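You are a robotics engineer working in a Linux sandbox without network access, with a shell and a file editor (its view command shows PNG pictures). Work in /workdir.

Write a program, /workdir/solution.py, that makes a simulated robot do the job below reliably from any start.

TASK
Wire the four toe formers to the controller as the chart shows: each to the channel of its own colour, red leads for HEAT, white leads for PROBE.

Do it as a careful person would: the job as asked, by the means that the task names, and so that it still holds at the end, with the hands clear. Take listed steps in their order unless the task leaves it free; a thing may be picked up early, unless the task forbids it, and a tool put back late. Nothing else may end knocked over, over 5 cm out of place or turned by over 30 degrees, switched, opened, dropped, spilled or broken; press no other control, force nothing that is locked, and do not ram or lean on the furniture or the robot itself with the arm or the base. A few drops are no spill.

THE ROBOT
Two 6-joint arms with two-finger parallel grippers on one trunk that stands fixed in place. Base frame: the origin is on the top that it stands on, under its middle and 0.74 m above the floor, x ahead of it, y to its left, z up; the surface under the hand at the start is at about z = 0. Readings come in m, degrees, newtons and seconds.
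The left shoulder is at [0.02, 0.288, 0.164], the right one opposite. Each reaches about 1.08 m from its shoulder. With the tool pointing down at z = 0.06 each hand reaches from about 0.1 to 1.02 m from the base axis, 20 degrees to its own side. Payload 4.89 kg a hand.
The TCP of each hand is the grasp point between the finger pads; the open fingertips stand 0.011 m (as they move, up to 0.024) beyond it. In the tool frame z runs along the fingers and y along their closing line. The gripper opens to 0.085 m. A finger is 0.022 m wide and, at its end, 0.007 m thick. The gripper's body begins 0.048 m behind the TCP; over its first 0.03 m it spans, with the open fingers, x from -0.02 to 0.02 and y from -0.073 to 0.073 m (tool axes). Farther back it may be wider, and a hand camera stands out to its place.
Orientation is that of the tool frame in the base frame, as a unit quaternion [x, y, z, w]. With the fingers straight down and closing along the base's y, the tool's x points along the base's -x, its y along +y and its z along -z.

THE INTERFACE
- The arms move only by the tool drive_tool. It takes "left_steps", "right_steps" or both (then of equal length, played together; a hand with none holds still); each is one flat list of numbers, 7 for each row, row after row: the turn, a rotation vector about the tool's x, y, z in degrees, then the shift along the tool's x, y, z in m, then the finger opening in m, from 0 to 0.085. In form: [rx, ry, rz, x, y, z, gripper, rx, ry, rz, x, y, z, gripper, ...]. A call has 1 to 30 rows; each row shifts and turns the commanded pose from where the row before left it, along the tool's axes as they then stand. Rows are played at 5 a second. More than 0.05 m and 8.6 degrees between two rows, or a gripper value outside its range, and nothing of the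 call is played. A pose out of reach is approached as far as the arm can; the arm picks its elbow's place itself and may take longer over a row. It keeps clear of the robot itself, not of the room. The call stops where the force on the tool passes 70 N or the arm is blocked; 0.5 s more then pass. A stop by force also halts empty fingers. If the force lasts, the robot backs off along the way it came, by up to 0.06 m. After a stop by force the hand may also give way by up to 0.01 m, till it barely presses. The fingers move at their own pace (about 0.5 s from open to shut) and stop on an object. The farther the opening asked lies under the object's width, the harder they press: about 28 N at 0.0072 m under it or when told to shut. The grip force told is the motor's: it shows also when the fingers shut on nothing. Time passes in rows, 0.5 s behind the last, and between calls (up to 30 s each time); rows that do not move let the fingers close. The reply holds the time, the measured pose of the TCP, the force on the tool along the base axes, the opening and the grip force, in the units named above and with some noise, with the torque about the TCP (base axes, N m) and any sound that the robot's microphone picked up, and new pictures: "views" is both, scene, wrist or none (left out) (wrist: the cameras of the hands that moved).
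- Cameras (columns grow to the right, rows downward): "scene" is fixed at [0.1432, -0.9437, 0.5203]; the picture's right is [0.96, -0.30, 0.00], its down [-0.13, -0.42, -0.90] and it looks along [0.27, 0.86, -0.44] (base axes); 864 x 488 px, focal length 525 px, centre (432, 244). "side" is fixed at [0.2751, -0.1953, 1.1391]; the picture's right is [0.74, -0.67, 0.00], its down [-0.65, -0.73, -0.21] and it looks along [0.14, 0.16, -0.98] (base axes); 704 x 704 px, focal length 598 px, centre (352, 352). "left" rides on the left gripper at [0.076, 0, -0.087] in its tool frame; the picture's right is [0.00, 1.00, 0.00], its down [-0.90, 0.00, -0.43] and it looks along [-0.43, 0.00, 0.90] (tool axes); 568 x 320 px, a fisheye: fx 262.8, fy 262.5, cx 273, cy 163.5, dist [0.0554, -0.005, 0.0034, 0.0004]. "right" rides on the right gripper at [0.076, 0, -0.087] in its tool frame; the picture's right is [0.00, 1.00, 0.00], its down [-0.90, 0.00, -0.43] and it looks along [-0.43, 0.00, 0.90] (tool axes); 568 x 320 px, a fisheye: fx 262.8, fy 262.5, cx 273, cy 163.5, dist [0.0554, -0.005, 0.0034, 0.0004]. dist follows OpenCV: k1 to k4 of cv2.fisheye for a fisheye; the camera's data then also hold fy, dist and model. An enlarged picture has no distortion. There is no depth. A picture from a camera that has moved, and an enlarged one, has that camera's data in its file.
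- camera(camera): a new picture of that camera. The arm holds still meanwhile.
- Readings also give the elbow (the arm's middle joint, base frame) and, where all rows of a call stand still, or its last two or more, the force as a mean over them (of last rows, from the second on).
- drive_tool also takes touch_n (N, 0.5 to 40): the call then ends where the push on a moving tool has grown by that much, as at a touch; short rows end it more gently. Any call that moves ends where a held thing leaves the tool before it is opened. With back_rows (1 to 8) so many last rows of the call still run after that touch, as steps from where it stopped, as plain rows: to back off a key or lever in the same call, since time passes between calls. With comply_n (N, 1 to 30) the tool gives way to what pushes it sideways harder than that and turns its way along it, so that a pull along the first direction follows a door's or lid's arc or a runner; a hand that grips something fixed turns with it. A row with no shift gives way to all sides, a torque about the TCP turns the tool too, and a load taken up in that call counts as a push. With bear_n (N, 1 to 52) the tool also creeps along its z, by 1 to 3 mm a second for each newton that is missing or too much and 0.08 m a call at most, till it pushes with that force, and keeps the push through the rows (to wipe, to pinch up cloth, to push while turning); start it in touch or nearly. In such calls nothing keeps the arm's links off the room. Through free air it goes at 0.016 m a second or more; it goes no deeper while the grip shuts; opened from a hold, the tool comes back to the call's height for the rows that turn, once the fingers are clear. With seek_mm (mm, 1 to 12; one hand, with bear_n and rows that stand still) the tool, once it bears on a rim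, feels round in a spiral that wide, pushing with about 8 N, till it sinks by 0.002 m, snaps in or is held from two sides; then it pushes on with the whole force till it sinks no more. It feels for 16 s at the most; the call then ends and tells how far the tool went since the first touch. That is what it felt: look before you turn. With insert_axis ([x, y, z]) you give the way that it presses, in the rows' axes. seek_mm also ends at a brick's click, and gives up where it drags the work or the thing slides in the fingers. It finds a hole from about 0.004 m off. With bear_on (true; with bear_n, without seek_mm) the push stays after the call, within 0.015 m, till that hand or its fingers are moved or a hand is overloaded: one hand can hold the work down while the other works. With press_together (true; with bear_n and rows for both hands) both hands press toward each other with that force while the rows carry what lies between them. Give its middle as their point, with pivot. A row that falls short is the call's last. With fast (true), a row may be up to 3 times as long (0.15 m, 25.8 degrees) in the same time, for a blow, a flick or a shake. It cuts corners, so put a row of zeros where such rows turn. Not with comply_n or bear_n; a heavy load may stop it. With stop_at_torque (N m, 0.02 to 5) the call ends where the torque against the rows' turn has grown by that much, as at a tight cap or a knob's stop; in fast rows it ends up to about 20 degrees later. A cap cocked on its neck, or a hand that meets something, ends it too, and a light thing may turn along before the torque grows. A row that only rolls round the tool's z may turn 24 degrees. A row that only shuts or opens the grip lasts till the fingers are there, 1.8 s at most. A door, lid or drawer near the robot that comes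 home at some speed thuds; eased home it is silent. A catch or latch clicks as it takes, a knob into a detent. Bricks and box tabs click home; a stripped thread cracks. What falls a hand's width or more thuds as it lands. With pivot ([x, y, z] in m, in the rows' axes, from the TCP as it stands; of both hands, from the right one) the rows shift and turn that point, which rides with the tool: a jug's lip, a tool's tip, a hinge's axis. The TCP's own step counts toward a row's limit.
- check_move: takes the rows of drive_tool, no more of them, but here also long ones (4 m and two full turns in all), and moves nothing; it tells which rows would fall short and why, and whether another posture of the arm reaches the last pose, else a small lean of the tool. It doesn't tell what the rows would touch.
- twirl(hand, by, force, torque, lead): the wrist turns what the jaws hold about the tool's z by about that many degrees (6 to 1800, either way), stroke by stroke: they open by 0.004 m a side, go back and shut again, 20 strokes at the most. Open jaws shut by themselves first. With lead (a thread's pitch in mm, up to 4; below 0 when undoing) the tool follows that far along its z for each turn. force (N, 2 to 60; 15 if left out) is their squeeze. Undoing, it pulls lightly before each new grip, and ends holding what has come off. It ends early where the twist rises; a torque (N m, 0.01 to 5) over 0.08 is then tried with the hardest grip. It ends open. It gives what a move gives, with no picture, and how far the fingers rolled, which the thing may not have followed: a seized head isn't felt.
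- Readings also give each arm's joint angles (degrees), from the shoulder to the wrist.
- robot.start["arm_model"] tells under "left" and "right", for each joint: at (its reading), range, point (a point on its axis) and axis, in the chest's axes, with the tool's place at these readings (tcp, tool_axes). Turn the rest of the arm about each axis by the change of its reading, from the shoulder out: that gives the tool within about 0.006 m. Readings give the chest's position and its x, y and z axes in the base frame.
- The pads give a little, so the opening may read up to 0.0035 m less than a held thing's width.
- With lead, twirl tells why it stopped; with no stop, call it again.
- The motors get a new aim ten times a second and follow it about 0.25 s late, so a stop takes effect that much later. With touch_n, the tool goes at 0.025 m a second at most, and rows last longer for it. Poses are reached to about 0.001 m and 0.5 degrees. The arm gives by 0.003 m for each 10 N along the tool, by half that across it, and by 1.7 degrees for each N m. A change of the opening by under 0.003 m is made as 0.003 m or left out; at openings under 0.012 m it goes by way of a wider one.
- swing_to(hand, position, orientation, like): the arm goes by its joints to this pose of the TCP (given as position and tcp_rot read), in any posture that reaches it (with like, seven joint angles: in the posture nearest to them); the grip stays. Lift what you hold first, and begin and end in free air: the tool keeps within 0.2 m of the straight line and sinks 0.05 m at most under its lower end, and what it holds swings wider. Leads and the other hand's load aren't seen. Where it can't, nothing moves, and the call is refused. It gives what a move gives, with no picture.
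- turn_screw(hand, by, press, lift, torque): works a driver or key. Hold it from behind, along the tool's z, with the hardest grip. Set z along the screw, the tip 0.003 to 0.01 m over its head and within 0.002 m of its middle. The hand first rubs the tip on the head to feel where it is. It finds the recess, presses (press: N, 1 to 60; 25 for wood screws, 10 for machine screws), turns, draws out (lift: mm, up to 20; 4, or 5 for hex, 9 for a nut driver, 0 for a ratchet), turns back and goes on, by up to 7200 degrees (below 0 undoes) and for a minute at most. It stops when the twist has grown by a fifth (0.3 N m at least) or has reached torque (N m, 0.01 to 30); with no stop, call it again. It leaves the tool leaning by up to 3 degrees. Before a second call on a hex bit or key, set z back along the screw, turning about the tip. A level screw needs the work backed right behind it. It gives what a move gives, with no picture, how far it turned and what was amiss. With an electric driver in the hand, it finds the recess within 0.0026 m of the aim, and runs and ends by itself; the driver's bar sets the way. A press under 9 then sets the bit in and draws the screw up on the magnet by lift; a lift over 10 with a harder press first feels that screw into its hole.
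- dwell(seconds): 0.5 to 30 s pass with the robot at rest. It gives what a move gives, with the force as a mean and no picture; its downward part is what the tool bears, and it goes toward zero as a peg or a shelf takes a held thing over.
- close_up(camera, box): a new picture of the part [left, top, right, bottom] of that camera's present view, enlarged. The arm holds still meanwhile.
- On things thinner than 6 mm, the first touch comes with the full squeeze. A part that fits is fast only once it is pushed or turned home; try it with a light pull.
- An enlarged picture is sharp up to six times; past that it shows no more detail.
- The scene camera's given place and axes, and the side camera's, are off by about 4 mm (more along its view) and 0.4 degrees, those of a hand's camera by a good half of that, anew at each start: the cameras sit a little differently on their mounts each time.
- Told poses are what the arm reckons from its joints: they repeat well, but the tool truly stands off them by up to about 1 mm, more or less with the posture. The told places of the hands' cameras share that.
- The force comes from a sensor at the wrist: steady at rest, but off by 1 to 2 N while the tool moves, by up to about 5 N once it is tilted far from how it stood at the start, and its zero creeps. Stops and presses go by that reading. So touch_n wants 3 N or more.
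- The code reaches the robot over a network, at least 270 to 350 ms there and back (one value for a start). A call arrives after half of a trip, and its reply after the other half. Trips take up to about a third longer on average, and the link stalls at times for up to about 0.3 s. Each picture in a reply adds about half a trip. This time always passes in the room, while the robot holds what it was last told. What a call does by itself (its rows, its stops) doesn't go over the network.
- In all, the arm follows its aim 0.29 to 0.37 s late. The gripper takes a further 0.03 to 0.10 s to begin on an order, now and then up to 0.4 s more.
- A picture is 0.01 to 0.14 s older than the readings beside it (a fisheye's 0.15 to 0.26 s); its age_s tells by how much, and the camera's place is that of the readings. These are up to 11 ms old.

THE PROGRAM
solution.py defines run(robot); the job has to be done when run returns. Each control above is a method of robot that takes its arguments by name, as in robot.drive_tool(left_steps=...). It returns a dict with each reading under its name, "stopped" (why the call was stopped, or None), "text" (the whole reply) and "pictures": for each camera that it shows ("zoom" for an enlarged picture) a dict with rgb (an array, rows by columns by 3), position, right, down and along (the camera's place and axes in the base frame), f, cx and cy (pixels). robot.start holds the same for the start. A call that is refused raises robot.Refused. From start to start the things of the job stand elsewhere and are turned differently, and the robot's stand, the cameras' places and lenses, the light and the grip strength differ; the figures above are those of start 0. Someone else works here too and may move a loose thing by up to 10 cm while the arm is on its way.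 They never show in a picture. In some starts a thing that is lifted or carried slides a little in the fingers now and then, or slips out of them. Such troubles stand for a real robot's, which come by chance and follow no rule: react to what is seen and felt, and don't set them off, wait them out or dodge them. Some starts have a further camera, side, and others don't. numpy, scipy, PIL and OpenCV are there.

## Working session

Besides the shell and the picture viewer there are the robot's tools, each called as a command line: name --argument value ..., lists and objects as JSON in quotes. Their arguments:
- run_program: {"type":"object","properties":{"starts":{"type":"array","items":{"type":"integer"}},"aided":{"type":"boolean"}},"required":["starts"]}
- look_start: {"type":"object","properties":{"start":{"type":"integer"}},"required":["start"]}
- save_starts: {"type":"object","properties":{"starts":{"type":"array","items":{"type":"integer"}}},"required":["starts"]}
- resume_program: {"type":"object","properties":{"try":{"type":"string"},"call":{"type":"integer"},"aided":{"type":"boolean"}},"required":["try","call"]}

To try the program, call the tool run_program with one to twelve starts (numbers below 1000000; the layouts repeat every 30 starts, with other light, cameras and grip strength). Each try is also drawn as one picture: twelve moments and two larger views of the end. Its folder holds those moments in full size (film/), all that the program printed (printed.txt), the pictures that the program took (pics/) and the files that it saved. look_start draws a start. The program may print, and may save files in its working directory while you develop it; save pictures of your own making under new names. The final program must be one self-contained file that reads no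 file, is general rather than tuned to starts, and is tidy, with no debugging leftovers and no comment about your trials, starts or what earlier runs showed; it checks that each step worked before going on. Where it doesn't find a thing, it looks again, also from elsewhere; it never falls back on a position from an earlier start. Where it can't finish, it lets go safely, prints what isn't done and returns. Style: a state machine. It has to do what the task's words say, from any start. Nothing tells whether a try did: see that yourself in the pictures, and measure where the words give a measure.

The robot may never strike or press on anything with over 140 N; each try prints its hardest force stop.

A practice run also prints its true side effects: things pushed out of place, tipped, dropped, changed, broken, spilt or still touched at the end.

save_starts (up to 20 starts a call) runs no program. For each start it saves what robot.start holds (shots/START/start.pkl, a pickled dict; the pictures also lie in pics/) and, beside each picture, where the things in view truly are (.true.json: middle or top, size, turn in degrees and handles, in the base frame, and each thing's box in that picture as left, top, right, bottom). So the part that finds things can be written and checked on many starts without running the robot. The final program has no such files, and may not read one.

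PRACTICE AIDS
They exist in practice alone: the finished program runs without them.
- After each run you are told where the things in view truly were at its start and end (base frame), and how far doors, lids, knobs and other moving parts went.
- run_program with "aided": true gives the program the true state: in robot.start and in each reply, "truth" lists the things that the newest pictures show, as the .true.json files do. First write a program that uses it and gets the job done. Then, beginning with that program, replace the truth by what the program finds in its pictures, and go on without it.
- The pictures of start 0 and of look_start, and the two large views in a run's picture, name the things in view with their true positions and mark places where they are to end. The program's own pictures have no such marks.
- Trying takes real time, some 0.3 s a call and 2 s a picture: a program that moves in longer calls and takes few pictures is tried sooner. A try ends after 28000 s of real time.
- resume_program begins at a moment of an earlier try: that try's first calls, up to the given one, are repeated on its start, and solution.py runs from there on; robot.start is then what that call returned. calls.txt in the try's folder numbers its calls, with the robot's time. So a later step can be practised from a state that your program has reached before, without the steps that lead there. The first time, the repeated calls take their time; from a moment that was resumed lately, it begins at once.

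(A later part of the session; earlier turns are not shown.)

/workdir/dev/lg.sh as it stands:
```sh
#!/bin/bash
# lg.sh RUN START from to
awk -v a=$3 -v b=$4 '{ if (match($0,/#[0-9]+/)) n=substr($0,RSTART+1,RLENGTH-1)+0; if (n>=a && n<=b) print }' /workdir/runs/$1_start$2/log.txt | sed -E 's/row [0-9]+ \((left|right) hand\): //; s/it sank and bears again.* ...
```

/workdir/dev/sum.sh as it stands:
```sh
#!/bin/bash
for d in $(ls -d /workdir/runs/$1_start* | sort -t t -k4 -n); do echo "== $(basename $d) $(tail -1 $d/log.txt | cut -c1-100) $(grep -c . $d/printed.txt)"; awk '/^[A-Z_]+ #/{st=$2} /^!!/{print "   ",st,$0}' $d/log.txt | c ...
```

```bash
cd /workdir && dev/sum.sh 017 14
```

```text
== 017_start1 END filled 16 t788 cpu 55 0
== 017_start10 END filled 16 t808 cpu 53 0
== 017_start11 END filled 16 t1308 cpu 80 0
    #159 !! yellow HEAT: the plug is hemmed in; pulling it clear
    #334 !! blue PROBE: the grasp failed
    #366 !! blue HEAT: the plug is hemmed in; pulling it clear
    #401 !! blue PROBE: the grasp failed
    #444 !! blue PROBE: the grasp failed
    #458 !! blue PROBE: the grasp failed
    #470 !! blue PROBE: the plug is hemmed in; pulling it clear
== 017_start12 END filled 16 t797 cpu 48 0
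== 017_start13 END filled 15 t1640 cpu 97 0
    #94 !! green PROBE: the grasp failed
    #108 !! green PROBE: the grasp failed
    #137 !! green PROBE: the plug is hemmed in; pulling it clear
    #191 !! green PROBE: the grasp failed
    #205 !! green PROBE: the grasp failed
    #226 !! green PROBE: the plug did not snap in
    #250 !! green PROBE: the grasp failed
    #270 !! green PROBE: the plug did not snap in
    #294 !! green PROBE: the grasp failed
    #308 !! green PROBE: the grasp failed
    #322 !! green PROBE: the grasp failed
    #336 !! green PROBE: the grasp failed
    #350 !! green PROBE: the grasp failed
    #364 !! green PROBE: the grasp failed
== 017_start14 END filled 13 t1576 cpu 96 0
    #236 !! yellow HEAT: the grasp failed
    #250 !! yellow HEAT: the grasp failed
    #294 !! yellow HEAT: the grasp failed
    #308 !! yellow HEAT: the grasp failed
    #332 !! yellow HEAT: the plug is hemmed in; pulling it clear
    #349 !! yellow HEAT: the grasp failed
    #362 !! yellow HEAT: the plug is hemmed in; pulling it clear
    #412 !! yellow HEAT: the grasp failed
    #424 !! yellow HEAT: the grasp failed
    #438 !! yellow HEAT: the grasp failed
    #452 !! yellow HEAT: the grasp failed
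    #463 !! yellow HEAT: the grasp failed
    #473 !! yellow HEAT: the plug is hemmed in; pulling it clear
    #506 !! yellow HEAT: the grasp failed
== 017_start15 END filled 14 t1156 cpu 113 0
    #161 !! yellow HEAT: the plug is hemmed in; pulling it clear
== 017_start16 END filled 16 t781 cpu 54 0
== 017_start4 END filled 16 t1245 cpu 75 0
    #118 !! green PROBE: the plug is hemmed in; pulling it clear
    #217 !! yellow PROBE: the grasp failed
    #231 !! yellow PROBE: the grasp failed
    #245 !! yellow PROBE: the grasp failed
    #259 !! yellow PROBE: the grasp failed
    #273 !! yellow PROBE: the grasp failed
    #286 !! yellow HEAT: the plug is hemmed in; pulling it clear
    #301 !! yellow PROBE: the plug is hemmed in; pulling it clear
    #318 !! yellow PROBE: the grasp failed
    #332 !! yellow PROBE: the grasp failed
== 017_start6 END filled 16 t819 cpu 51 0
    #359 !! purple HEAT: the plug is hemmed in; pulling it clear
== 017_start7 END filled 14 t1213 cpu 69 0
    #99 !! green PROBE: the plug is hemmed in; pulling it clear
    #122 !! green PROBE: the plug slipped out of the fingers
    #133 !! green HEAT: the plug is hemmed in; pulling it clear
    #187 !! green PROBE: the plug did not snap in
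    #234 !! yellow PROBE: the plug is hemmed in; pulling it clear
    #250 !! yellow HEAT: the plug is hemmed in; pulling it clear
    #268 !! yellow HEAT: the plug is hemmed in; pulling it clear
    #283 !! yellow HEAT: the plug is hemmed in; pulling it clear
    #299 !! yellow PROBE: the plug is hemmed in; pulling it clear
    #316 !! yellow PROBE: the plug is hemmed in; pulling it clear
    #333 !! yellow PROBE: the plug is hemmed in; pulling it clear
    #597 !! Not done: purple PROBE
== 017_start8 END filled 15 t982 cpu 79 0
    #304 !! blue PROBE: the grasp failed
    #397 !! purple PROBE: the grasp failed
    #420 !! purple PROBE: the plug is hemmed in; pulling it clear
    #493 !! Not done: blue PROBE
```

```bash
cd /workdir && for s in 7 8; do echo "=== $s"; grep -E '^(  ->|!!|CHOOSE|VERIFY)' runs/017_start$s/log.txt | awk '/^CHOOSE/{c=$2;next} /^VERIFY/{print;next} {print c,$0}' | cut -c1-130; done
```

```text
=== 7
#17   -> green HEAT move white (88,102) -3 0.94 mate (40,103) to (110,155)
#31   -> green HEAT move white (256,49) 19 0.98 mate (301,66) to (250,145)
#47   -> green HEAT move white (235,127) 18 0.97 mate (264,138) to (210,155)
#61   -> green HEAT 1st (177,109) 7 0.89 mate (131,89) to (310,-1)
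#77   -> green HEAT 2nd (136,85) -39 0.91 mate (313,5) to (45,1)
#93   -> green PROBE move white (173,96) 15 0.94 mate (197,103) to (80,165)
#95   -> green PROBE move white (197,103) 15 0.86 mate (173,96) to (220,165)
#97   -> green PROBE move white (173,96) 15 0.94 mate (197,103) to (80,165)
#97 !! green PROBE: the plug is hemmed in; pulling it clear
#113   -> green PROBE move white (193,116) 10 0.85 mate (162,113) to (220,165)
#113 !! green PROBE: the plug slipped out of the fingers
#129   -> green HEAT 2nd (110,20) -21 0.85 mate (313,5) to (46,2)
#131   -> green HEAT 2nd (110,20) -21 0.85 mate (313,5) to (46,2)
#131 !! green HEAT: the plug is hemmed in; pulling it clear
#146   -> green HEAT 2nd (142,86) -24 0.91 mate (313,5) to (46,2)
#162   -> green PROBE 1st (41,106) -7 0.91 mate (117,136) to (15,1)
#178   -> green PROBE 2nd (128,120) 55 0.92 mate (1,4) to (280,-0)
#178 !! green PROBE: the plug did not snap in
#208   -> green PROBE move white (241,36) -105 0.95 mate (219,75) to (300,125)
#210   -> green PROBE 2nd (128,132) 15 0.95 mate (1,4) to (280,3)
#228   -> yellow PROBE move white (247,13) -99 0.80 mate (221,76) to (300,125)
#230   -> yellow HEAT move red (388,-37) 7 0.85 mate (436,-33) to (320,125)
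#232   -> yellow PROBE move white (247,13) -99 0.80 mate (221,76) to (300,125)
#232 !! yellow PROBE: the plug is hemmed in; pulling it clear
#248   -> yellow HEAT move red (388,-37) 7 0.86 mate (436,-32) to (330,125)
#248 !! yellow HEAT: the plug is hemmed in; pulling it clear
#264   -> yellow HEAT move red (379,-3) 3 0.85 mate (436,-34) to (310,125)
#266   -> yellow HEAT move red (379,-3) 3 0.85 mate (436,-34) to (310,125)
#266 !! yellow HEAT: the plug is hemmed in; pulling it clear
#281   -> yellow HEAT move white (239,14) -94 0.84 mate (211,87) to (300,125)
#281 !! yellow HEAT: the plug is hemmed in; pulling it clear
#297   -> yellow PROBE move white (232,15) -92 0.88 mate (216,91) to (270,135)
#297 !! yellow PROBE: the plug is hemmed in; pulling it clear
#314   -> yellow PROBE move white (229,15) -90 0.88 mate (213,88) to (270,135)
#314 !! yellow PROBE: the plug is hemmed in; pulling it clear
#331   -> yellow PROBE move white (224,18) -91 0.90 mate (208,92) to (270,135)
#331 !! yellow PROBE: the plug is hemmed in; pulling it clear
#347   -> yellow HEAT 1st (382,57) -17 0.87 mate (435,8) to (109,-0)
#365   -> yellow HEAT 2nd (258,166) 74 0.96 mate (99,5) to (210,-0)
#381   -> yellow PROBE 1st (-26,115) -11 0.89 mate (-68,132) to (180,-0)
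#397   -> yellow PROBE 2nd (-41,130) -75 0.88 mate (175,4) to (79,0)
VERIFY #409 t872
#417   -> blue PROBE move red (116,100) 19 0.84 mate (161,116) to (80,145)
#431   -> blue PROBE move red (161,117) 12 0.89 mate (82,147) to (140,155)
#445   -> blue PROBE move red (319,44) -1 0.86 mate (366,42) to (320,115)
#459   -> blue PROBE 1st (223,74) 27 0.98 mate (266,97) to (47,0)
#475   -> blue PROBE 2nd (260,93) 57 0.92 mate (34,4) to (309,-1)
#491   -> blue HEAT 1st (79,141) -6 0.83 mate (140,152) to (17,1)
#507   -> blue HEAT 2nd (143,141) 65 0.88 mate (2,5) to (280,-1)
#525   -> purple HEAT 1st (318,111) -13 0.87 mate (367,55) to (79,0)
#542   -> purple HEAT 2nd (299,105) 67 0.90 mate (68,4) to (180,-0)
VERIFY #570 t1172
VERIFY #574 t1180
VERIFY #593 t1206
#593 !! Not done: purple PROBE
=== 8
#17   -> green HEAT move white (80,105) -17 0.93 mate (33,117) to (90,145)
#31   -> green HEAT 1st (178,109) -4 0.85 mate (130,112) to (309,0)
#47   -> green HEAT 2nd (138,108) -41 0.87 mate (313,6) to (48,-0)
#63   -> green PROBE 1st (90,144) -2 0.93 mate (33,119) to (279,0)
#79   -> green PROBE 2nd (60,121) -73 0.92 mate (282,6) to (18,-0)
#95   -> yellow PROBE 1st (214,157) 4 0.93 mate (252,156) to (79,-0)
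#113   -> yellow PROBE 2nd (246,147) 70 0.93 mate (68,5) to (180,0)
#129   -> yellow HEAT 1st (354,44) 13 0.87 mate (400,54) to (109,-0)
#131   -> yellow HEAT 1st (354,44) 13 0.87 mate (400,54) to (109,-0)
#149   -> yellow HEAT 2nd (331,99) 65 0.90 mate (99,5) to (210,-0)
VERIFY #161 t334
#169   -> blue HEAT move white (89,114) -2 0.97 mate (41,115) to (100,155)
#183   -> blue HEAT move white (41,115) -2 0.97 mate (104,151) to (40,135)
#197   -> blue HEAT move white (107,144) 15 0.96 mate (40,136) to (100,225)
#211   -> blue PROBE move red (165,64) -14 0.90 mate (211,52) to (140,155)
#225   -> blue PROBE move red (124,138) -44 0.89 mate (210,56) to (140,155)
#239   -> blue PROBE move red (125,139) -43 0.88 mate (210,57) to (140,155)
#253   -> blue HEAT move white (237,127) 14 0.95 mate (283,140) to (190,165)
#269   -> blue HEAT 1st (126,130) -11 0.86 mate (198,109) to (18,0)
#285   -> blue HEAT 2nd (206,106) 32 0.89 mate (3,4) to (279,0)
#301   -> blue PROBE move white (241,61) 38 0.93 mate (285,136) to (210,155)
#301 !! blue PROBE: the grasp failed
#315   -> blue PROBE move white (266,68) 63 0.61 mate (289,133) to (210,155)
#331   -> blue PROBE 1st (268,135) 78 0.94 mate (230,162) to (48,0)
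#362   -> purple HEAT 1st (331,86) -32 0.84 mate (371,60) to (79,0)
#378   -> purple HEAT 2nd (301,99) 66 0.89 mate (67,4) to (180,0)
#394   -> purple PROBE 1st (66,191) 121 0.95 mate (54,163) to (210,-0)
#394 !! purple PROBE: the grasp failed
#408   -> purple PROBE 1st (35,191) 144 0.97 mate (36,154) to (210,-0)
#414   -> purple PROBE 1st (35,191) 144 0.97 mate (36,154) to (210,-0)
#414 !! purple PROBE: the plug is hemmed in; pulling it clear
#433   -> purple PROBE 1st (36,155) 15 0.73 mate (-33,153) to (210,-0)
#451   -> purple PROBE 2nd (-24,160) -60 0.98 mate (208,3) to (109,0)
VERIFY #465 t939
VERIFY #470 t947
VERIFY #489 t974
#489 !! Not done: blue PROBE
```

View /workdir/runs/017_start7/film.png

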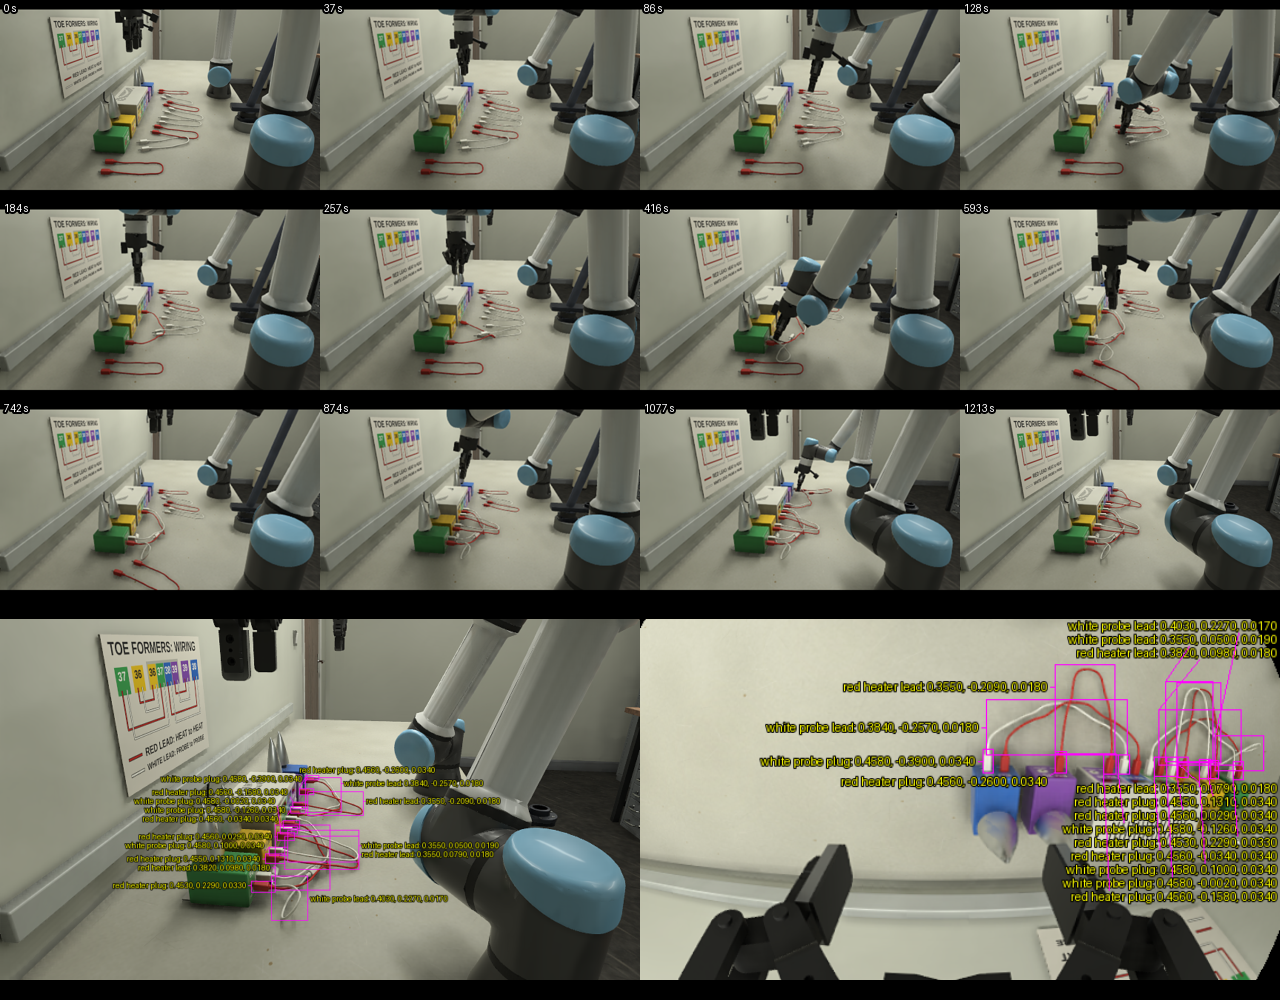

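```bash
cd /workdir && cat dev/sh.py && python3 dev/sh.py -s 520 -c 3 017:7:b17,b31,b47,b61,b77,b93,b113,b129,b162 && dev/lg.sh 017 7 17 130
```

```text
"""sh.py [-c cols] [-s size] RUN:START:item ...   item = z<call> (zoom at/after call), b<call>, c<call>, f (film)"""
import sys, glob, re, os; sys.path.insert(0,'/workdir/dev')
import cv2, numpy as np
a=sys.argv[1:]; cols=4; size=420
while a[0].startswith('-'):
    if a[0]=='-c': cols=int(a[1])
    if a[0]=='-s': size=int(a[1])
    a=a[2:]
ims=[]
for spec in a:
    run,st,items=spec.split(':'); d=f'/workdir/runs/{run}_start{st}'
    calls=[int(re.match(r'\s*(\d+)',l).group(1)) for l in open(d+'/calls.txt') if 'close_up' in l]
    zs=sorted(glob.glob(d+'/pics/*_zoom.png'),key=lambda f:int(os.path.basename(f).split('_')[0])); calls=calls[len(calls)-len(zs):]
    for it in items.split(','):
        n=int(it[1:])
        if it[0]=='z': k=next(i for i,c in enumerate(calls) if c>=n); f=zs[k]; it='z%d'%calls[k]
        else: f=min(glob.glob(d+f'/{it[0]}_*.png'),key=lambda f:abs(int(re.findall(r'_(\d+)v?\.png',f)[0])-n))
        im=cv2.imread(f)
        if it[0]=='b': im=im[40:480,100:700]
        s=size/im.shape[0]; im=cv2.resize(im,None,fx=s,fy=s,interpolation=cv2.INTER_AREA if s<1 else cv2.INTER_LINEAR)
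        cv2.putText(im,f'{st}:{it}',(4,size-8),0,0.55,(0,255,255),1); ims.append(im[:size])
rows=[np.hstack(ims[i:i+cols]) for i in range(0,len(ims),cols)]; W=max(r.shape[1] for r in rows)
if os.path.exists('/workdir/v/a.png'): os.remove('/workdir/v/a.png')
cv2.imwrite('/workdir/v/a.png',np.vstack([np.pad(r,((0,0),(0,W-r.shape[1]),(0,0))) for r in rows]))
CHOOSE #17 t31
  -> green HEAT move white (88,102) -3 0.94 mate (40,103) to (110,155)
INSPECT #17 t31
   #18 l n8  tip[442.5   4.  227.5] F[0.2 0.4 0.4] w26.0 
  grasp [367.    9.6] -2 along -4 0.026 12.0 z4.5   0.99
TAKE #20 t37
   #21 l n7  tip[362.6   9.5  24.5] F[0.2 0.3 1.1] w26.0 
   #22 l n7 touch tip[363.    9.3   5.4] F[-0.5 -0.1  1.1] w26.0 
   #23 l n2  tip[363.    9.3   5.4] F[-0.1  0.   1. ] w14.0 
PUT_DOWN #23 t45
   #24 l n10  tip[309.4  30.9  22.4] F[-0.3 -0.1  0.4] w14.0 
   #25 l n6 touch tip[309.7  30.8   6.3] F[-0.4  0.1  0.5] w14.0 
   #26 l n2  tip[309.7  30.8   6.3] F[-0.5  0.4  0.7] w22.0 
   #27 l n3  tip[309.5  30.8  36. ] F[-0.1  0.4  0.2] w22.0 
SURVEY #27 t53
   #28 l n6  tip[309.8  31.2 210.9] F[-0.5  0.  -0.1] w22.0 
   #29 l n8  tip[370.  171.6 395.9] F[-0.3  0.  -0.5] w85.2 
CHOOSE #31 t58
  -> green HEAT move white (256,49) 19 0.98 mate (301,66) to (250,145)
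INSPECT #31 t58
   #32 l n7  tip[491.3 202.4 228.4] F[ 0.  -0.4  0.5] w26.0 
  grasp [418.1 176.3] 19 along -4 0.026 12.0 z4.5   1.00
TAKE #34 t64
   #35 l n7  tip[414.2 175.3  24.7] F[-0.4  0.2  0.9] w26.0 
   #36 l n7 touch tip[413.9 175.5   5.6] F[-0.2 -0.2  1. ] w26.0 
   #37 l n2  tip[413.9 175.5   5.7] F[-0.3 -0.3  1.6] w14.0 
PUT_DOWN #37 t71
   #38 l n11  tip[320.  171.2  24.2] F[-0.3  0.7  0.3] w14.0 
   #39 l n6 touch tip[320.3 171.2  14.8] F[-0.2  0.6  1.6] w14.0 the force on the tool changed by as much as was asked
   #40 l n10  tip[320.  149.4  23.5] F[-0.4  0.1  1.1] w14.0 
   #41 l n6 touch tip[319.9 149.5   8.4] F[-0.5 -0.7  2.3] w14.0 the force on the tool changed by as much as was asked
   #42 l n2  tip[319.9 149.5   8.5] F[-0.3 -0.3  1.9] w22.0 
   #43 l n3  tip[319.8 149.4  38.5] F[-0.6  0.5  0.9] w22.0 
SURVEY #43 t84
   #44 l n6  tip[319.4 149.8 210.3] F[-0.4  0.3  0.3] w22.0 
   #45 l n7  tip[369.3 172.8 395.4] F[-0.2 -0.3  0.3] w84.8 
CHOOSE #47 t89
  -> green HEAT move white (235,127) 18 0.97 mate (264,138) to (210,155)
INSPECT #47 t89
   #48 l n6  tip[413.3 180.8 227.4] F[-0.2  0.2  0.2] w26.0 
  grasp [341.1 155.8] 19 along -1 0.019 -14.0 z4.9   0.99
TAKE #50 t95
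   #51 l n6  tip[339.5 155.1  24.5] F[ 0.3  0.7 -1. ] w19.2 
   #52 l n7 touch tip[339.8 155.    5. ] F[ 0.4 -0.1 -0.5] w19.2 
   #53 l n2  tip[339.8 155.    5. ] F[ 0.5  0.  -0.7] w14.0 
PUT_DOWN #53 t102
   #54 l n10  tip[312.5 131.1  22.2] F[ 0.6  0.5 -1. ] w14.0 
   #55 l n6 touch tip[312.4 130.7   5.3] F[ 0.7  0.2 -0.9] w14.0 
   #56 l n2  tip[312.5 130.6   5.3] F[ 0.7  0.1 -0.8] w22.0 
   #57 l n2  tip[312.6 130.8  35.9] F[ 0.7  0.5 -1.7] w22.0 
SURVEY #57 t110
   #58 l n6  tip[312.  131.4 211.2] F[ 0.2  0.3 -1.5] w22.0 
   #59 l n7  tip[369.4 173.  396. ] F[-0.1  0.5 -0.4] w85.2 
CHOOSE #61 t114
  -> green HEAT 1st (177,109) 7 0.89 mate (131,89) to (310,-1)
INSPECT #61 t114
   #62 l n7  tip[434.5 109.  227.6] F[ 0.7  0.7 -0.3] w26.4 
  grasp [360.5  97.5] 9 along -4 0.026 12.0 z4.5   1.00
TAKE #64 t121
   #65 l n7  tip[355.6  96.7  24.5] F[0.  0.  0.3] w26.4 
   #66 l n7 touch tip[356.   96.7   5.4] F[0.6 0.5 0.5] w26.4 
   #67 l n2  tip[356.1  96.7   5.5] F[0.9 0.5 0.8] w14.0 
CARRY #67 t128
   #68 l n19  tip[429.  231.1  34.4] F[-0.5  0.4  0.5] w14.0 
INSERT #68 t133
   #70 l n1  tip[434.1 230.6  32.6] F[-0.3  0.3  0.7] w14.0 
   #71 l n2 seek_ tip[452.1 230.   33.1] F[-1.7 -0.8  0.8] w14.0 it sank and bears again, or is held from two sides [0.009, 0.0, 0.0018] snap
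RELEASE #71 t140
   #72 l n2  tip[452.1 230.   33.1] F[0.  0.  0.5] w18.8 
   #73 l n3  tip[452.  229.9  63. ] F[-0.1  0.1 -0.1] w18.8 
SURVEY #73 t143
   #74 l n5  tip[451.5 230.  209.6] F[-0.1  0.2  0.4] w18.8 
   #75 l n7  tip[368.9 172.1 394.5] F[ 0.3  0.3 -0.3] w85.2 
CHOOSE #77 t147
  -> green HEAT 2nd (136,85) -39 0.91 mate (313,5) to (45,1)
INSPECT #77 t147
   #78 l n8  tip[442.3   9.4 226.3] F[ 0.4  0.2 -0.8] w26.4 
  grasp [385.1  55.3] -39 along -4 0.026 12.0 z4.5   1.00
TAKE #80 t152
   #81 l n7  tip[381.6  58.   23.6] F[0.5 0.3 0.2] w26.4 
   #82 l n7 touch tip[382.1  58.    3.9] F[-0.6  0.3  0.3] w26.4 
   #83 l n2  tip[382.1  58.    4.1] F[-0.6  0.5  0.1] w14.0 
CARRY #83 t159
   #84 l n18  tip[427.6 -34.2  31.9] F[-0.2  0.3  0.2] w14.0 
INSERT #84 t164
   #86 l n1  tip[434.7 -33.4  30. ] F[-0.8  0.8  0.3] w14.0 
   #87 l n2 seek_ tip[452.6 -33.9  31.2] F[-2.5  0.4 -0.5] w14.0 it sank and bears again, or is held from two sides [0.0091, -0.0001, 0.0021] snap
RELEASE #87 t171
   #88 l n2  tip[452.6 -33.9  31.2] F[-0.3  0.5  0.3] w18.8 
   #89 l n3  tip[452.6 -33.9  61.3] F[ 0.  -0.2  0. ] w18.8 
SURVEY #89 t174
   #90 l n5  tip[452.3 -33.9 209.8] F[0.  0.6 0.2] w18.8 
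   #91 l n9  tip[370.5 171.7 394.7] F[ 0.7 -0.1  0.2] w85.2 
CHOOSE #93 t179
  -> green PROBE move white (173,96) 15 0.94 mate (197,103) to (80,165)
INSPECT #93 t179
   #94 l n7  tip[446.3 115.4 226.9] F[ 0.6  0.3 -0.7] w26.0 
CHOOSE #95 t184
  -> green PROBE move white (197,103) 15 0.86 mate (173,96) to (220,165)
INSPECT #95 t184
   #96 l n3  tip[439.1 138.2 226.8] F[ 0.7  0.  -0.2] w26.0 
CHOOSE #97 t187
  -> green PROBE move white (173,96) 15 0.94 mate (197,103) to (80,165)
INSPECT #97 t187
   #98 l n3  tip[446.6 115.7 227.3] F[ 0.5 -0.2 -0.1] w26.0 
TUG #99 t190
!! green PROBE: the plug is hemmed in; pulling it clear
   #101 l n3  tip[403.6 106.  227.2] F[1.1 0.4 0.2] w26.0 
   #103 l n6  tip[330.7  84.3  23.9] F[0.6 0.2 0. ] w16.0 
   #104 l n8 touch tip[330.8  84.1   1.4] F[0.7 0.5 0. ] w16.0 
   #105 l n2  tip[330.9  84.1   1.4] F[0.5 0.3 0. ] w2.4 
   #106 l n28 touch tip[298.4  70.5   5.8] F[ 3.1  0.2 -0.3] w2.4 the force on the tool changed by as much as was asked
   #107 l n4  tip[311.6  76.1   5.1] F[ 1.1  0.1 -0.6] w2.4 
   #108 l n2  tip[311.6  76.1   5. ] F[ 0.9  0.1 -0.3] w16.4 
   #109 l n2  tip[312.3  76.6  35.5] F[ 0.8  0.2 -0.4] w16.4 
   #110 l n30 touch tip[312.3  75.6 209.3] F[ 0.3  0.2 -0.5] w16.4 
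SURVEY #110 t216
   #111 l n7  tip[370.4 171.6 393.9] F[-0.2  0.5 -0.5] w84.8 
CHOOSE #113 t218
  -> green PROBE move white (193,116) 10 0.85 mate (162,113) to (220,165)
INSPECT #113 t218
   #114 l n7  tip[426.9 128.3 225.9] F[ 0.5  0.8 -0.3] w25.6 
  grasp [351.9 114.1] 11 along -4 0.022 12.0 z8.0 entry [-25.  18.] 0.95
TAKE #116 t223
   #117 l n6  tip[322.8 126.9  41.2] F[0.4 0.1 0.4] w0.0 
   #118 l n11 touch tip[346.5 113.1  17.9] F[0.  0.8 0.4] w0.0 
   #119 l n2  tip[346.5 113.2  17.9] F[-0.2  0.8  0.3] w22.0 
   #120 l n5 touch tip[347.4 113.4  10.2] F[0.7 1.1 1.2] w22.0 the force on the tool changed by as much as was asked
   #121 l n3  tip[347.3 113.6  11.4] F[0.3 0.7 0.8] w22.0 
   #122 l n2  tip[347.9 113.6  14.7] F[ 0.  -0.9  6.7] w14.8 the force on the tool passed its limit at 70 N (the readings are from 
PUT_DOWN #122 t236
   #123 l n10  tip[301.8 143.2  33.2] F[9.6 6.6 0.5] w2.8  pop
!! green PROBE: the plug slipped out of the fingers
   #124 l n2  tip[303.5 143.9  32.5] F[-0.3  0.8  0.7] w21.6 
   #125 l n2  tip[299.8 141.5  62.4] F[0.  0.4 0.1] w21.6 
SURVEY #125 t242
   #126 l n5  tip[300.8 142.4 210.7] F[0.2 0.3 0.1] w21.6 
   #127 l n7  tip[371.3 173.2 395.2] F[ 0.5  0.3 -1.1] w85.2 
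CHOOSE #129 t247
  -> green HEAT 2nd (110,20) -21 0.85 mate (313,5) to (46,2)
INSPECT #129 t247
   #130 l n9  tip[520.    4.5 227.2] F[ 0.7  0.6 -0.7] w26.0 
```

View /workdir/v/a.png

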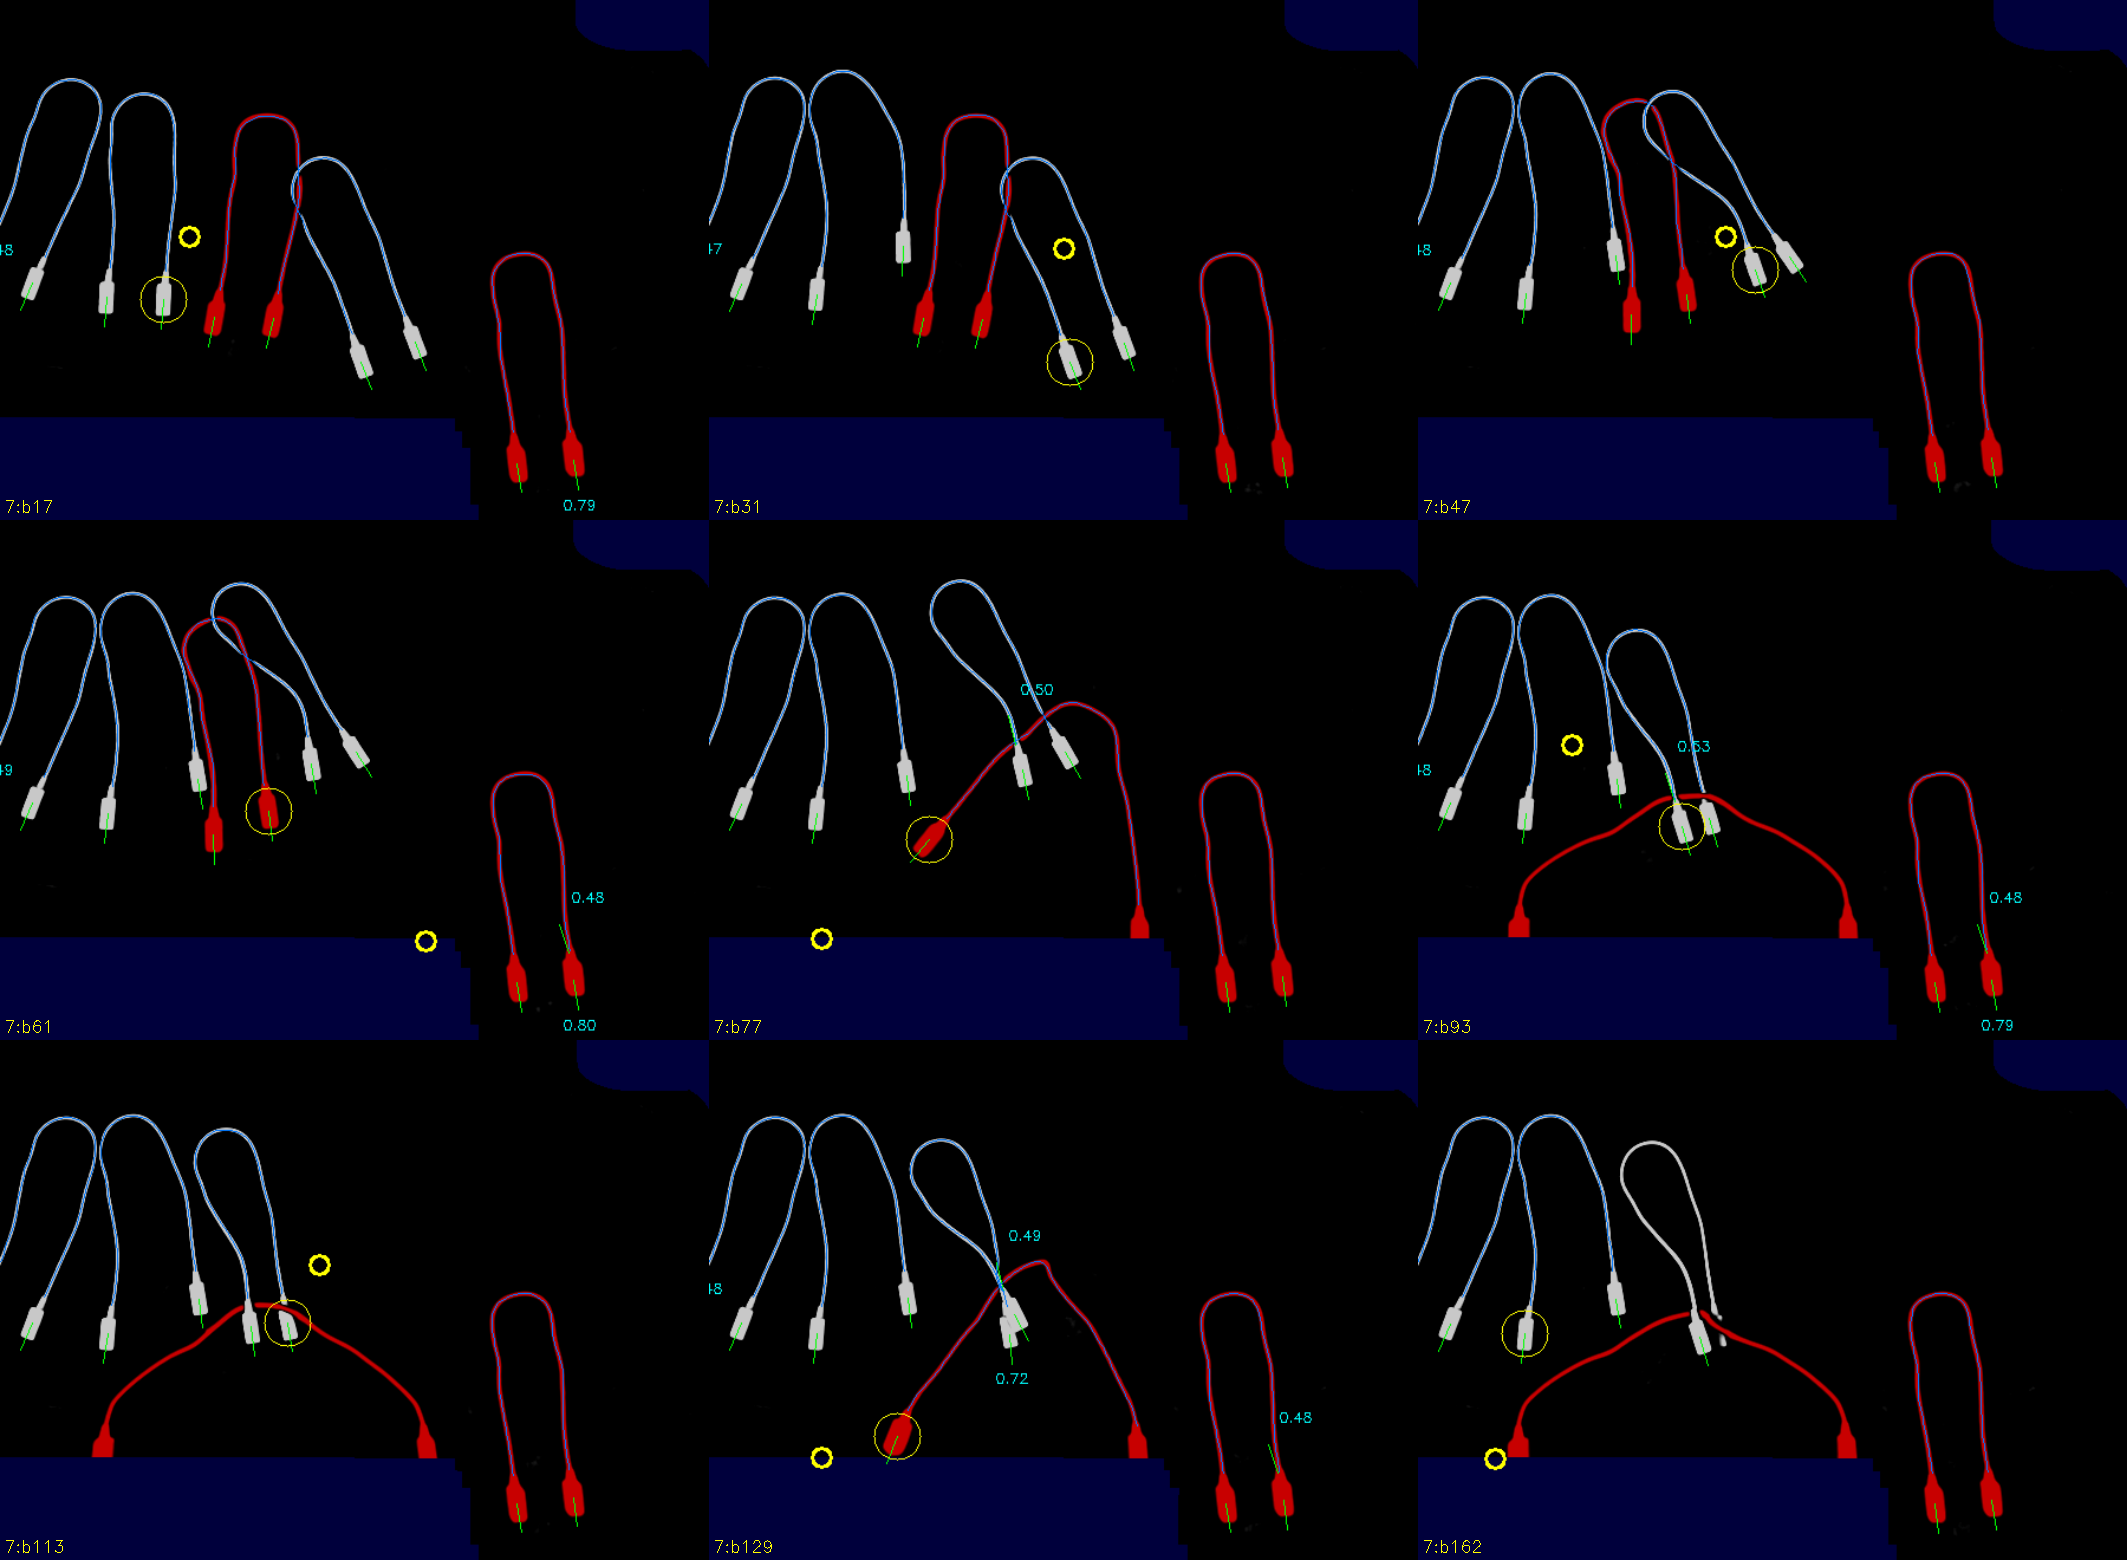

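```bash
cd /workdir && for s in 13 14 15 4 11; do echo "=== $s"; grep -E '^(  ->|!!|CHOOSE|VERIFY)' runs/017_start$s/log.txt | awk '/^CHOOSE/{c=$2;next} /^VERIFY/{print;next} {print c,$0}' | sed 's/the plug is hemmed in; pulling it clear/TUG/' | cut -c1-110 | head -26; done; python3 dev/sh.py -s 400 -c 4 017:8:b169,b197,b211,b225,b253,b269,b285,b301,b315,b331,b347,b394
```

```text
=== 13
#17   -> green HEAT move white (259,125) 22 0.97 mate (216,111) to (270,145)
#31   -> green HEAT move white (217,111) 20 0.97 mate (274,142) to (220,155)
#45   -> green HEAT 1st (169,82) -8 0.89 mate (125,93) to (310,-0)
#61   -> green HEAT 2nd (126,80) -49 0.93 mate (313,4) to (44,0)
#77   -> green PROBE move white (74,125) 1 0.94 mate (26,121) to (80,145)
#91   -> green PROBE move white (288,79) 61 0.88 mate (313,106) to (180,165)
#91 !! green PROBE: the grasp failed
#105   -> green PROBE move white (288,76) 68 0.96 mate (313,106) to (180,175)
#105 !! green PROBE: the grasp failed
#119   -> green PROBE move white (312,107) 57 0.89 mate (290,73) to (290,135)
#135   -> green PROBE move white (289,71) 61 0.89 mate (302,129) to (180,165)
#135 !! green PROBE: TUG
#153   -> green PROBE move white (297,95) 87 0.98 mate (302,128) to (180,175)
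#169   -> green PROBE 1st (263,136) 75 0.98 mate (202,175) to (14,0)
#188   -> green PROBE 2nd (71,190) 105 0.83 mate (9,1) to (280,-0)
#188 !! green PROBE: the grasp failed
#202   -> green PROBE 2nd (15,211) -123 0.86 mate (2,3) to (280,-0)
#202 !! green PROBE: the grasp failed
#217   -> green PROBE 2nd (-14,180) -86 0.85 mate (1,3) to (280,-0)
#217 !! green PROBE: the plug did not snap in
#247   -> green PROBE 2nd (-86,183) -42 0.85 mate (2,3) to (279,-0)
#247 !! green PROBE: the grasp failed
#261   -> green PROBE 2nd (-107,191) -44 0.95 mate (2,3) to (279,-0)
#261 !! green PROBE: the plug did not snap in
#291   -> green PROBE 2nd (-56,163) 37 0.95 mate (1,3) to (280,-5)
#291 !! green PROBE: the grasp failed
=== 14
#17   -> green HEAT move white (78,46) -19 0.94 mate (32,60) to (90,145)
#31   -> green HEAT move white (264,66) -7 0.98 mate (312,62) to (140,165)
#45   -> green HEAT move white (293,84) 12 0.89 mate (139,161) to (290,135)
#59   -> green HEAT move red (194,141) 3 0.93 mate (243,146) to (140,235)
#75   -> green HEAT 1st (185,62) -24 0.93 mate (141,79) to (310,1)
#91   -> green HEAT 2nd (144,82) -40 0.92 mate (313,6) to (46,1)
#107   -> green PROBE move white (33,90) 6 0.89 mate (94,136) to (0,115)
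#123   -> green PROBE move white (98,131) 25 0.92 mate (-1,111) to (60,145)
#137   -> green PROBE move red (97,203) -51 0.77 mate (247,101) to (100,225)
#153   -> green PROBE move red (247,100) 86 0.88 mate (87,212) to (270,145)
#169   -> green PROBE 1st (306,170) 25 0.92 mate (143,192) to (280,0)
#185   -> green PROBE 2nd (136,187) -77 0.90 mate (281,5) to (16,1)
#201   -> yellow PROBE 1st (59,141) 2 0.90 mate (-0,115) to (180,-1)
#217   -> yellow PROBE 2nd (-6,108) -50 0.91 mate (175,5) to (78,-2)
#233   -> yellow HEAT move red (248,101) 62 0.76 mate (57,209) to (270,145)
#233 !! yellow HEAT: the grasp failed
#247   -> yellow HEAT move red (242,92) 46 0.80 mate (57,208) to (270,145)
#247 !! yellow HEAT: the grasp failed
#261   -> yellow HEAT move red (240,94) 51 0.91 mate (57,209) to (270,145)
#277   -> yellow HEAT move red (8,205) -139 0.72 mate (272,155) to (130,235)
#291   -> yellow HEAT move red (277,110) 158 0.94 mate (99,230) to (40,145)
#291 !! yellow HEAT: the grasp failed
#305   -> yellow HEAT move red (281,114) 159 0.95 mate (100,228) to (50,165)
#305 !! yellow HEAT: the grasp failed
#320   -> yellow HEAT move red (260,123) 177 0.92 mate (100,226) to (50,165)
#326   -> yellow HEAT move red (260,123) 177 0.92 mate (100,226) to (50,165)
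=== 15
#17   -> green HEAT move white (76,92) -5 0.95 mate (27,94) to (80,185)
#31   -> green HEAT move white (165,47) -9 0.98 mate (117,55) to (250,145)
#45   -> green HEAT move white (118,56) -10 0.93 mate (256,135) to (200,155)
#59   -> green HEAT 1st (160,142) 0 0.86 mate (112,141) to (309,-1)
#75   -> green HEAT 2nd (124,134) -59 0.92 mate (313,5) to (44,2)
#91   -> green PROBE 1st (94,154) 7 0.93 mate (32,111) to (279,-1)
#107   -> green PROBE 2nd (62,117) -71 0.88 mate (281,4) to (15,2)
#123   -> yellow PROBE 1st (200,151) -1 0.95 mate (258,141) to (78,-1)
#141   -> yellow PROBE 2nd (247,135) 65 0.97 mate (67,4) to (180,-1)
#157   -> yellow HEAT move red (392,-56) -18 0.80 mate (436,-75) to (380,75)
#159   -> yellow HEAT move red (392,-56) -18 0.80 mate (436,-75) to (380,75)
#159 !! yellow HEAT: TUG
#176   -> yellow HEAT 1st (365,25) -51 0.88 mate (436,-75) to (108,-1)
#192   -> yellow HEAT 2nd (282,136) 65 0.95 mate (99,4) to (209,-1)
VERIFY #204 t408
#212   -> blue HEAT 1st (110,132) 29 0.84 mate (153,143) to (17,2)
#228   -> blue HEAT 2nd (151,139) 62 0.87 mate (2,5) to (278,-1)
#244   -> blue PROBE move white (259,162) 7 0.94 mate (211,156) to (310,85)
#260   -> blue PROBE 1st (310,85) -2 0.95 mate (209,147) to (307,-1)
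#276   -> blue PROBE 2nd (202,141) -61 0.97 mate (314,2) to (47,1)
#295   -> purple HEAT 1st (367,70) 35 0.86 mate (408,95) to (78,1)
#311   -> purple HEAT 2nd (224,158) 72 0.93 mate (68,4) to (179,-0)
#330   -> purple PROBE move white (20,44) -1 0.64 mate (32,38) to (-10,125)
#332   -> purple PROBE move white (20,44) -1 0.64 mate (32,38) to (-10,125)
#334   -> purple PROBE move white (20,44) -1 0.64 mate (32,38) to (-10,125)
#336   -> purple PROBE move white (20,44) -1 0.64 mate (32,38) to (-10,125)
=== 4
#17   -> green HEAT move white (74,65) 2 0.94 mate (26,62) to (80,145)
#31   -> green HEAT move white (102,117) 16 0.91 mate (27,66) to (90,145)
#45   -> green HEAT 1st (187,70) -17 0.89 mate (141,85) to (309,-1)
#64   -> green HEAT 2nd (145,81) -41 0.90 mate (313,3) to (47,1)
#80   -> green PROBE move white (27,66) 2 0.95 mate (94,143) to (30,135)
#96   -> green PROBE move white (113,124) 12 0.92 mate (30,136) to (120,155)
#112   -> green PROBE move white (197,130) -1 0.84 mate (213,122) to (170,175)
#114   -> green PROBE move white (213,122) -13 0.79 mate (197,130) to (240,155)
#116   -> green PROBE move white (197,130) -1 0.84 mate (213,122) to (170,175)
#116 !! green PROBE: TUG
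#131   -> green PROBE move white (158,168) -19 0.93 mate (213,122) to (90,205)
#145   -> green PROBE move white (212,122) -8 0.87 mate (88,207) to (180,175)
#162   -> green PROBE 1st (31,133) -13 0.91 mate (120,154) to (18,2)
#178   -> green PROBE 2nd (156,172) 44 0.94 mate (1,5) to (279,-0)
#196   -> yellow HEAT move red (367,-43) -14 0.81 mate (412,-60) to (360,75)
#198   -> yellow HEAT move white (202,121) -20 0.91 mate (174,105) to (240,155)
#214   -> yellow PROBE move white (175,94) 7 0.79 mate (249,144) to (180,165)
#214 !! yellow PROBE: the grasp failed
#228   -> yellow PROBE move white (187,85) 19 0.93 mate (252,140) to (190,165)
#228 !! yellow PROBE: the grasp failed
#242   -> yellow PROBE move white (205,79) 28 0.93 mate (254,139) to (190,165)
#242 !! yellow PROBE: the grasp failed
#256   -> yellow PROBE move white (225,71) 42 0.93 mate (262,135) to (190,165)
#256 !! yellow PROBE: the grasp failed
#270   -> yellow PROBE move white (226,69) 41 0.94 mate (262,134) to (190,165)
#270 !! yellow PROBE: the grasp failed
=== 11
#17   -> green PROBE move red (112,56) -5 0.74 mate (160,54) to (110,155)
#31   -> green PROBE move red (157,68) -9 0.81 mate (86,126) to (160,165)
#45   -> green PROBE move white (50,106) 4 0.92 mate (2,101) to (60,195)
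#59   -> green PROBE move red (87,135) -5 0.74 mate (165,165) to (110,155)
#73   -> green PROBE 1st (202,90) -7 0.93 mate (250,89) to (16,-1)
#89   -> green PROBE 2nd (233,93) 48 0.93 mate (1,4) to (279,0)
#105   -> green HEAT move red (307,206) -18 0.88 mate (352,192) to (280,175)
#121   -> green HEAT 1st (282,176) 0 0.91 mate (350,189) to (46,-1)
#137   -> green HEAT 2nd (278,177) 93 0.93 mate (33,5) to (309,0)
#153   -> yellow HEAT 1st (131,145) -1 0.79 mate (112,155) to (210,0)
#155   -> yellow PROBE move red (112,155) 7 0.73 mate (131,145) to (40,155)
#157   -> yellow HEAT 1st (131,145) -1 0.79 mate (112,155) to (210,0)
#157 !! yellow HEAT: TUG
#172   -> yellow HEAT 1st (167,170) -1 0.78 mate (112,156) to (210,0)
#188   -> yellow HEAT 2nd (103,141) -67 0.85 mate (206,4) to (109,1)
#204   -> yellow PROBE 1st (75,179) 14 0.89 mate (2,103) to (180,0)
#220   -> yellow PROBE 2nd (16,103) -55 0.89 mate (174,4) to (79,1)
VERIFY #232 t478
#240   -> blue PROBE move red (175,45) 6 0.90 mate (222,52) to (140,155)
#254   -> blue HEAT move white (218,130) -1 0.98 mate (265,134) to (170,165)
#271   -> blue HEAT move white (39,101) -2 0.98 mate (87,102) to (20,125)
#285   -> blue HEAT move white (87,102) -1 0.98 mate (18,123) to (90,155)
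#299   -> blue HEAT 1st (132,140) -13 0.90 mate (195,110) to (16,-1)
#315   -> blue HEAT 2nd (199,110) 25 0.92 mate (3,4) to (279,1)
#331   -> blue PROBE move white (235,62) 39 0.94 mate (276,124) to (180,165)
#331 !! blue PROBE: the grasp failed
```

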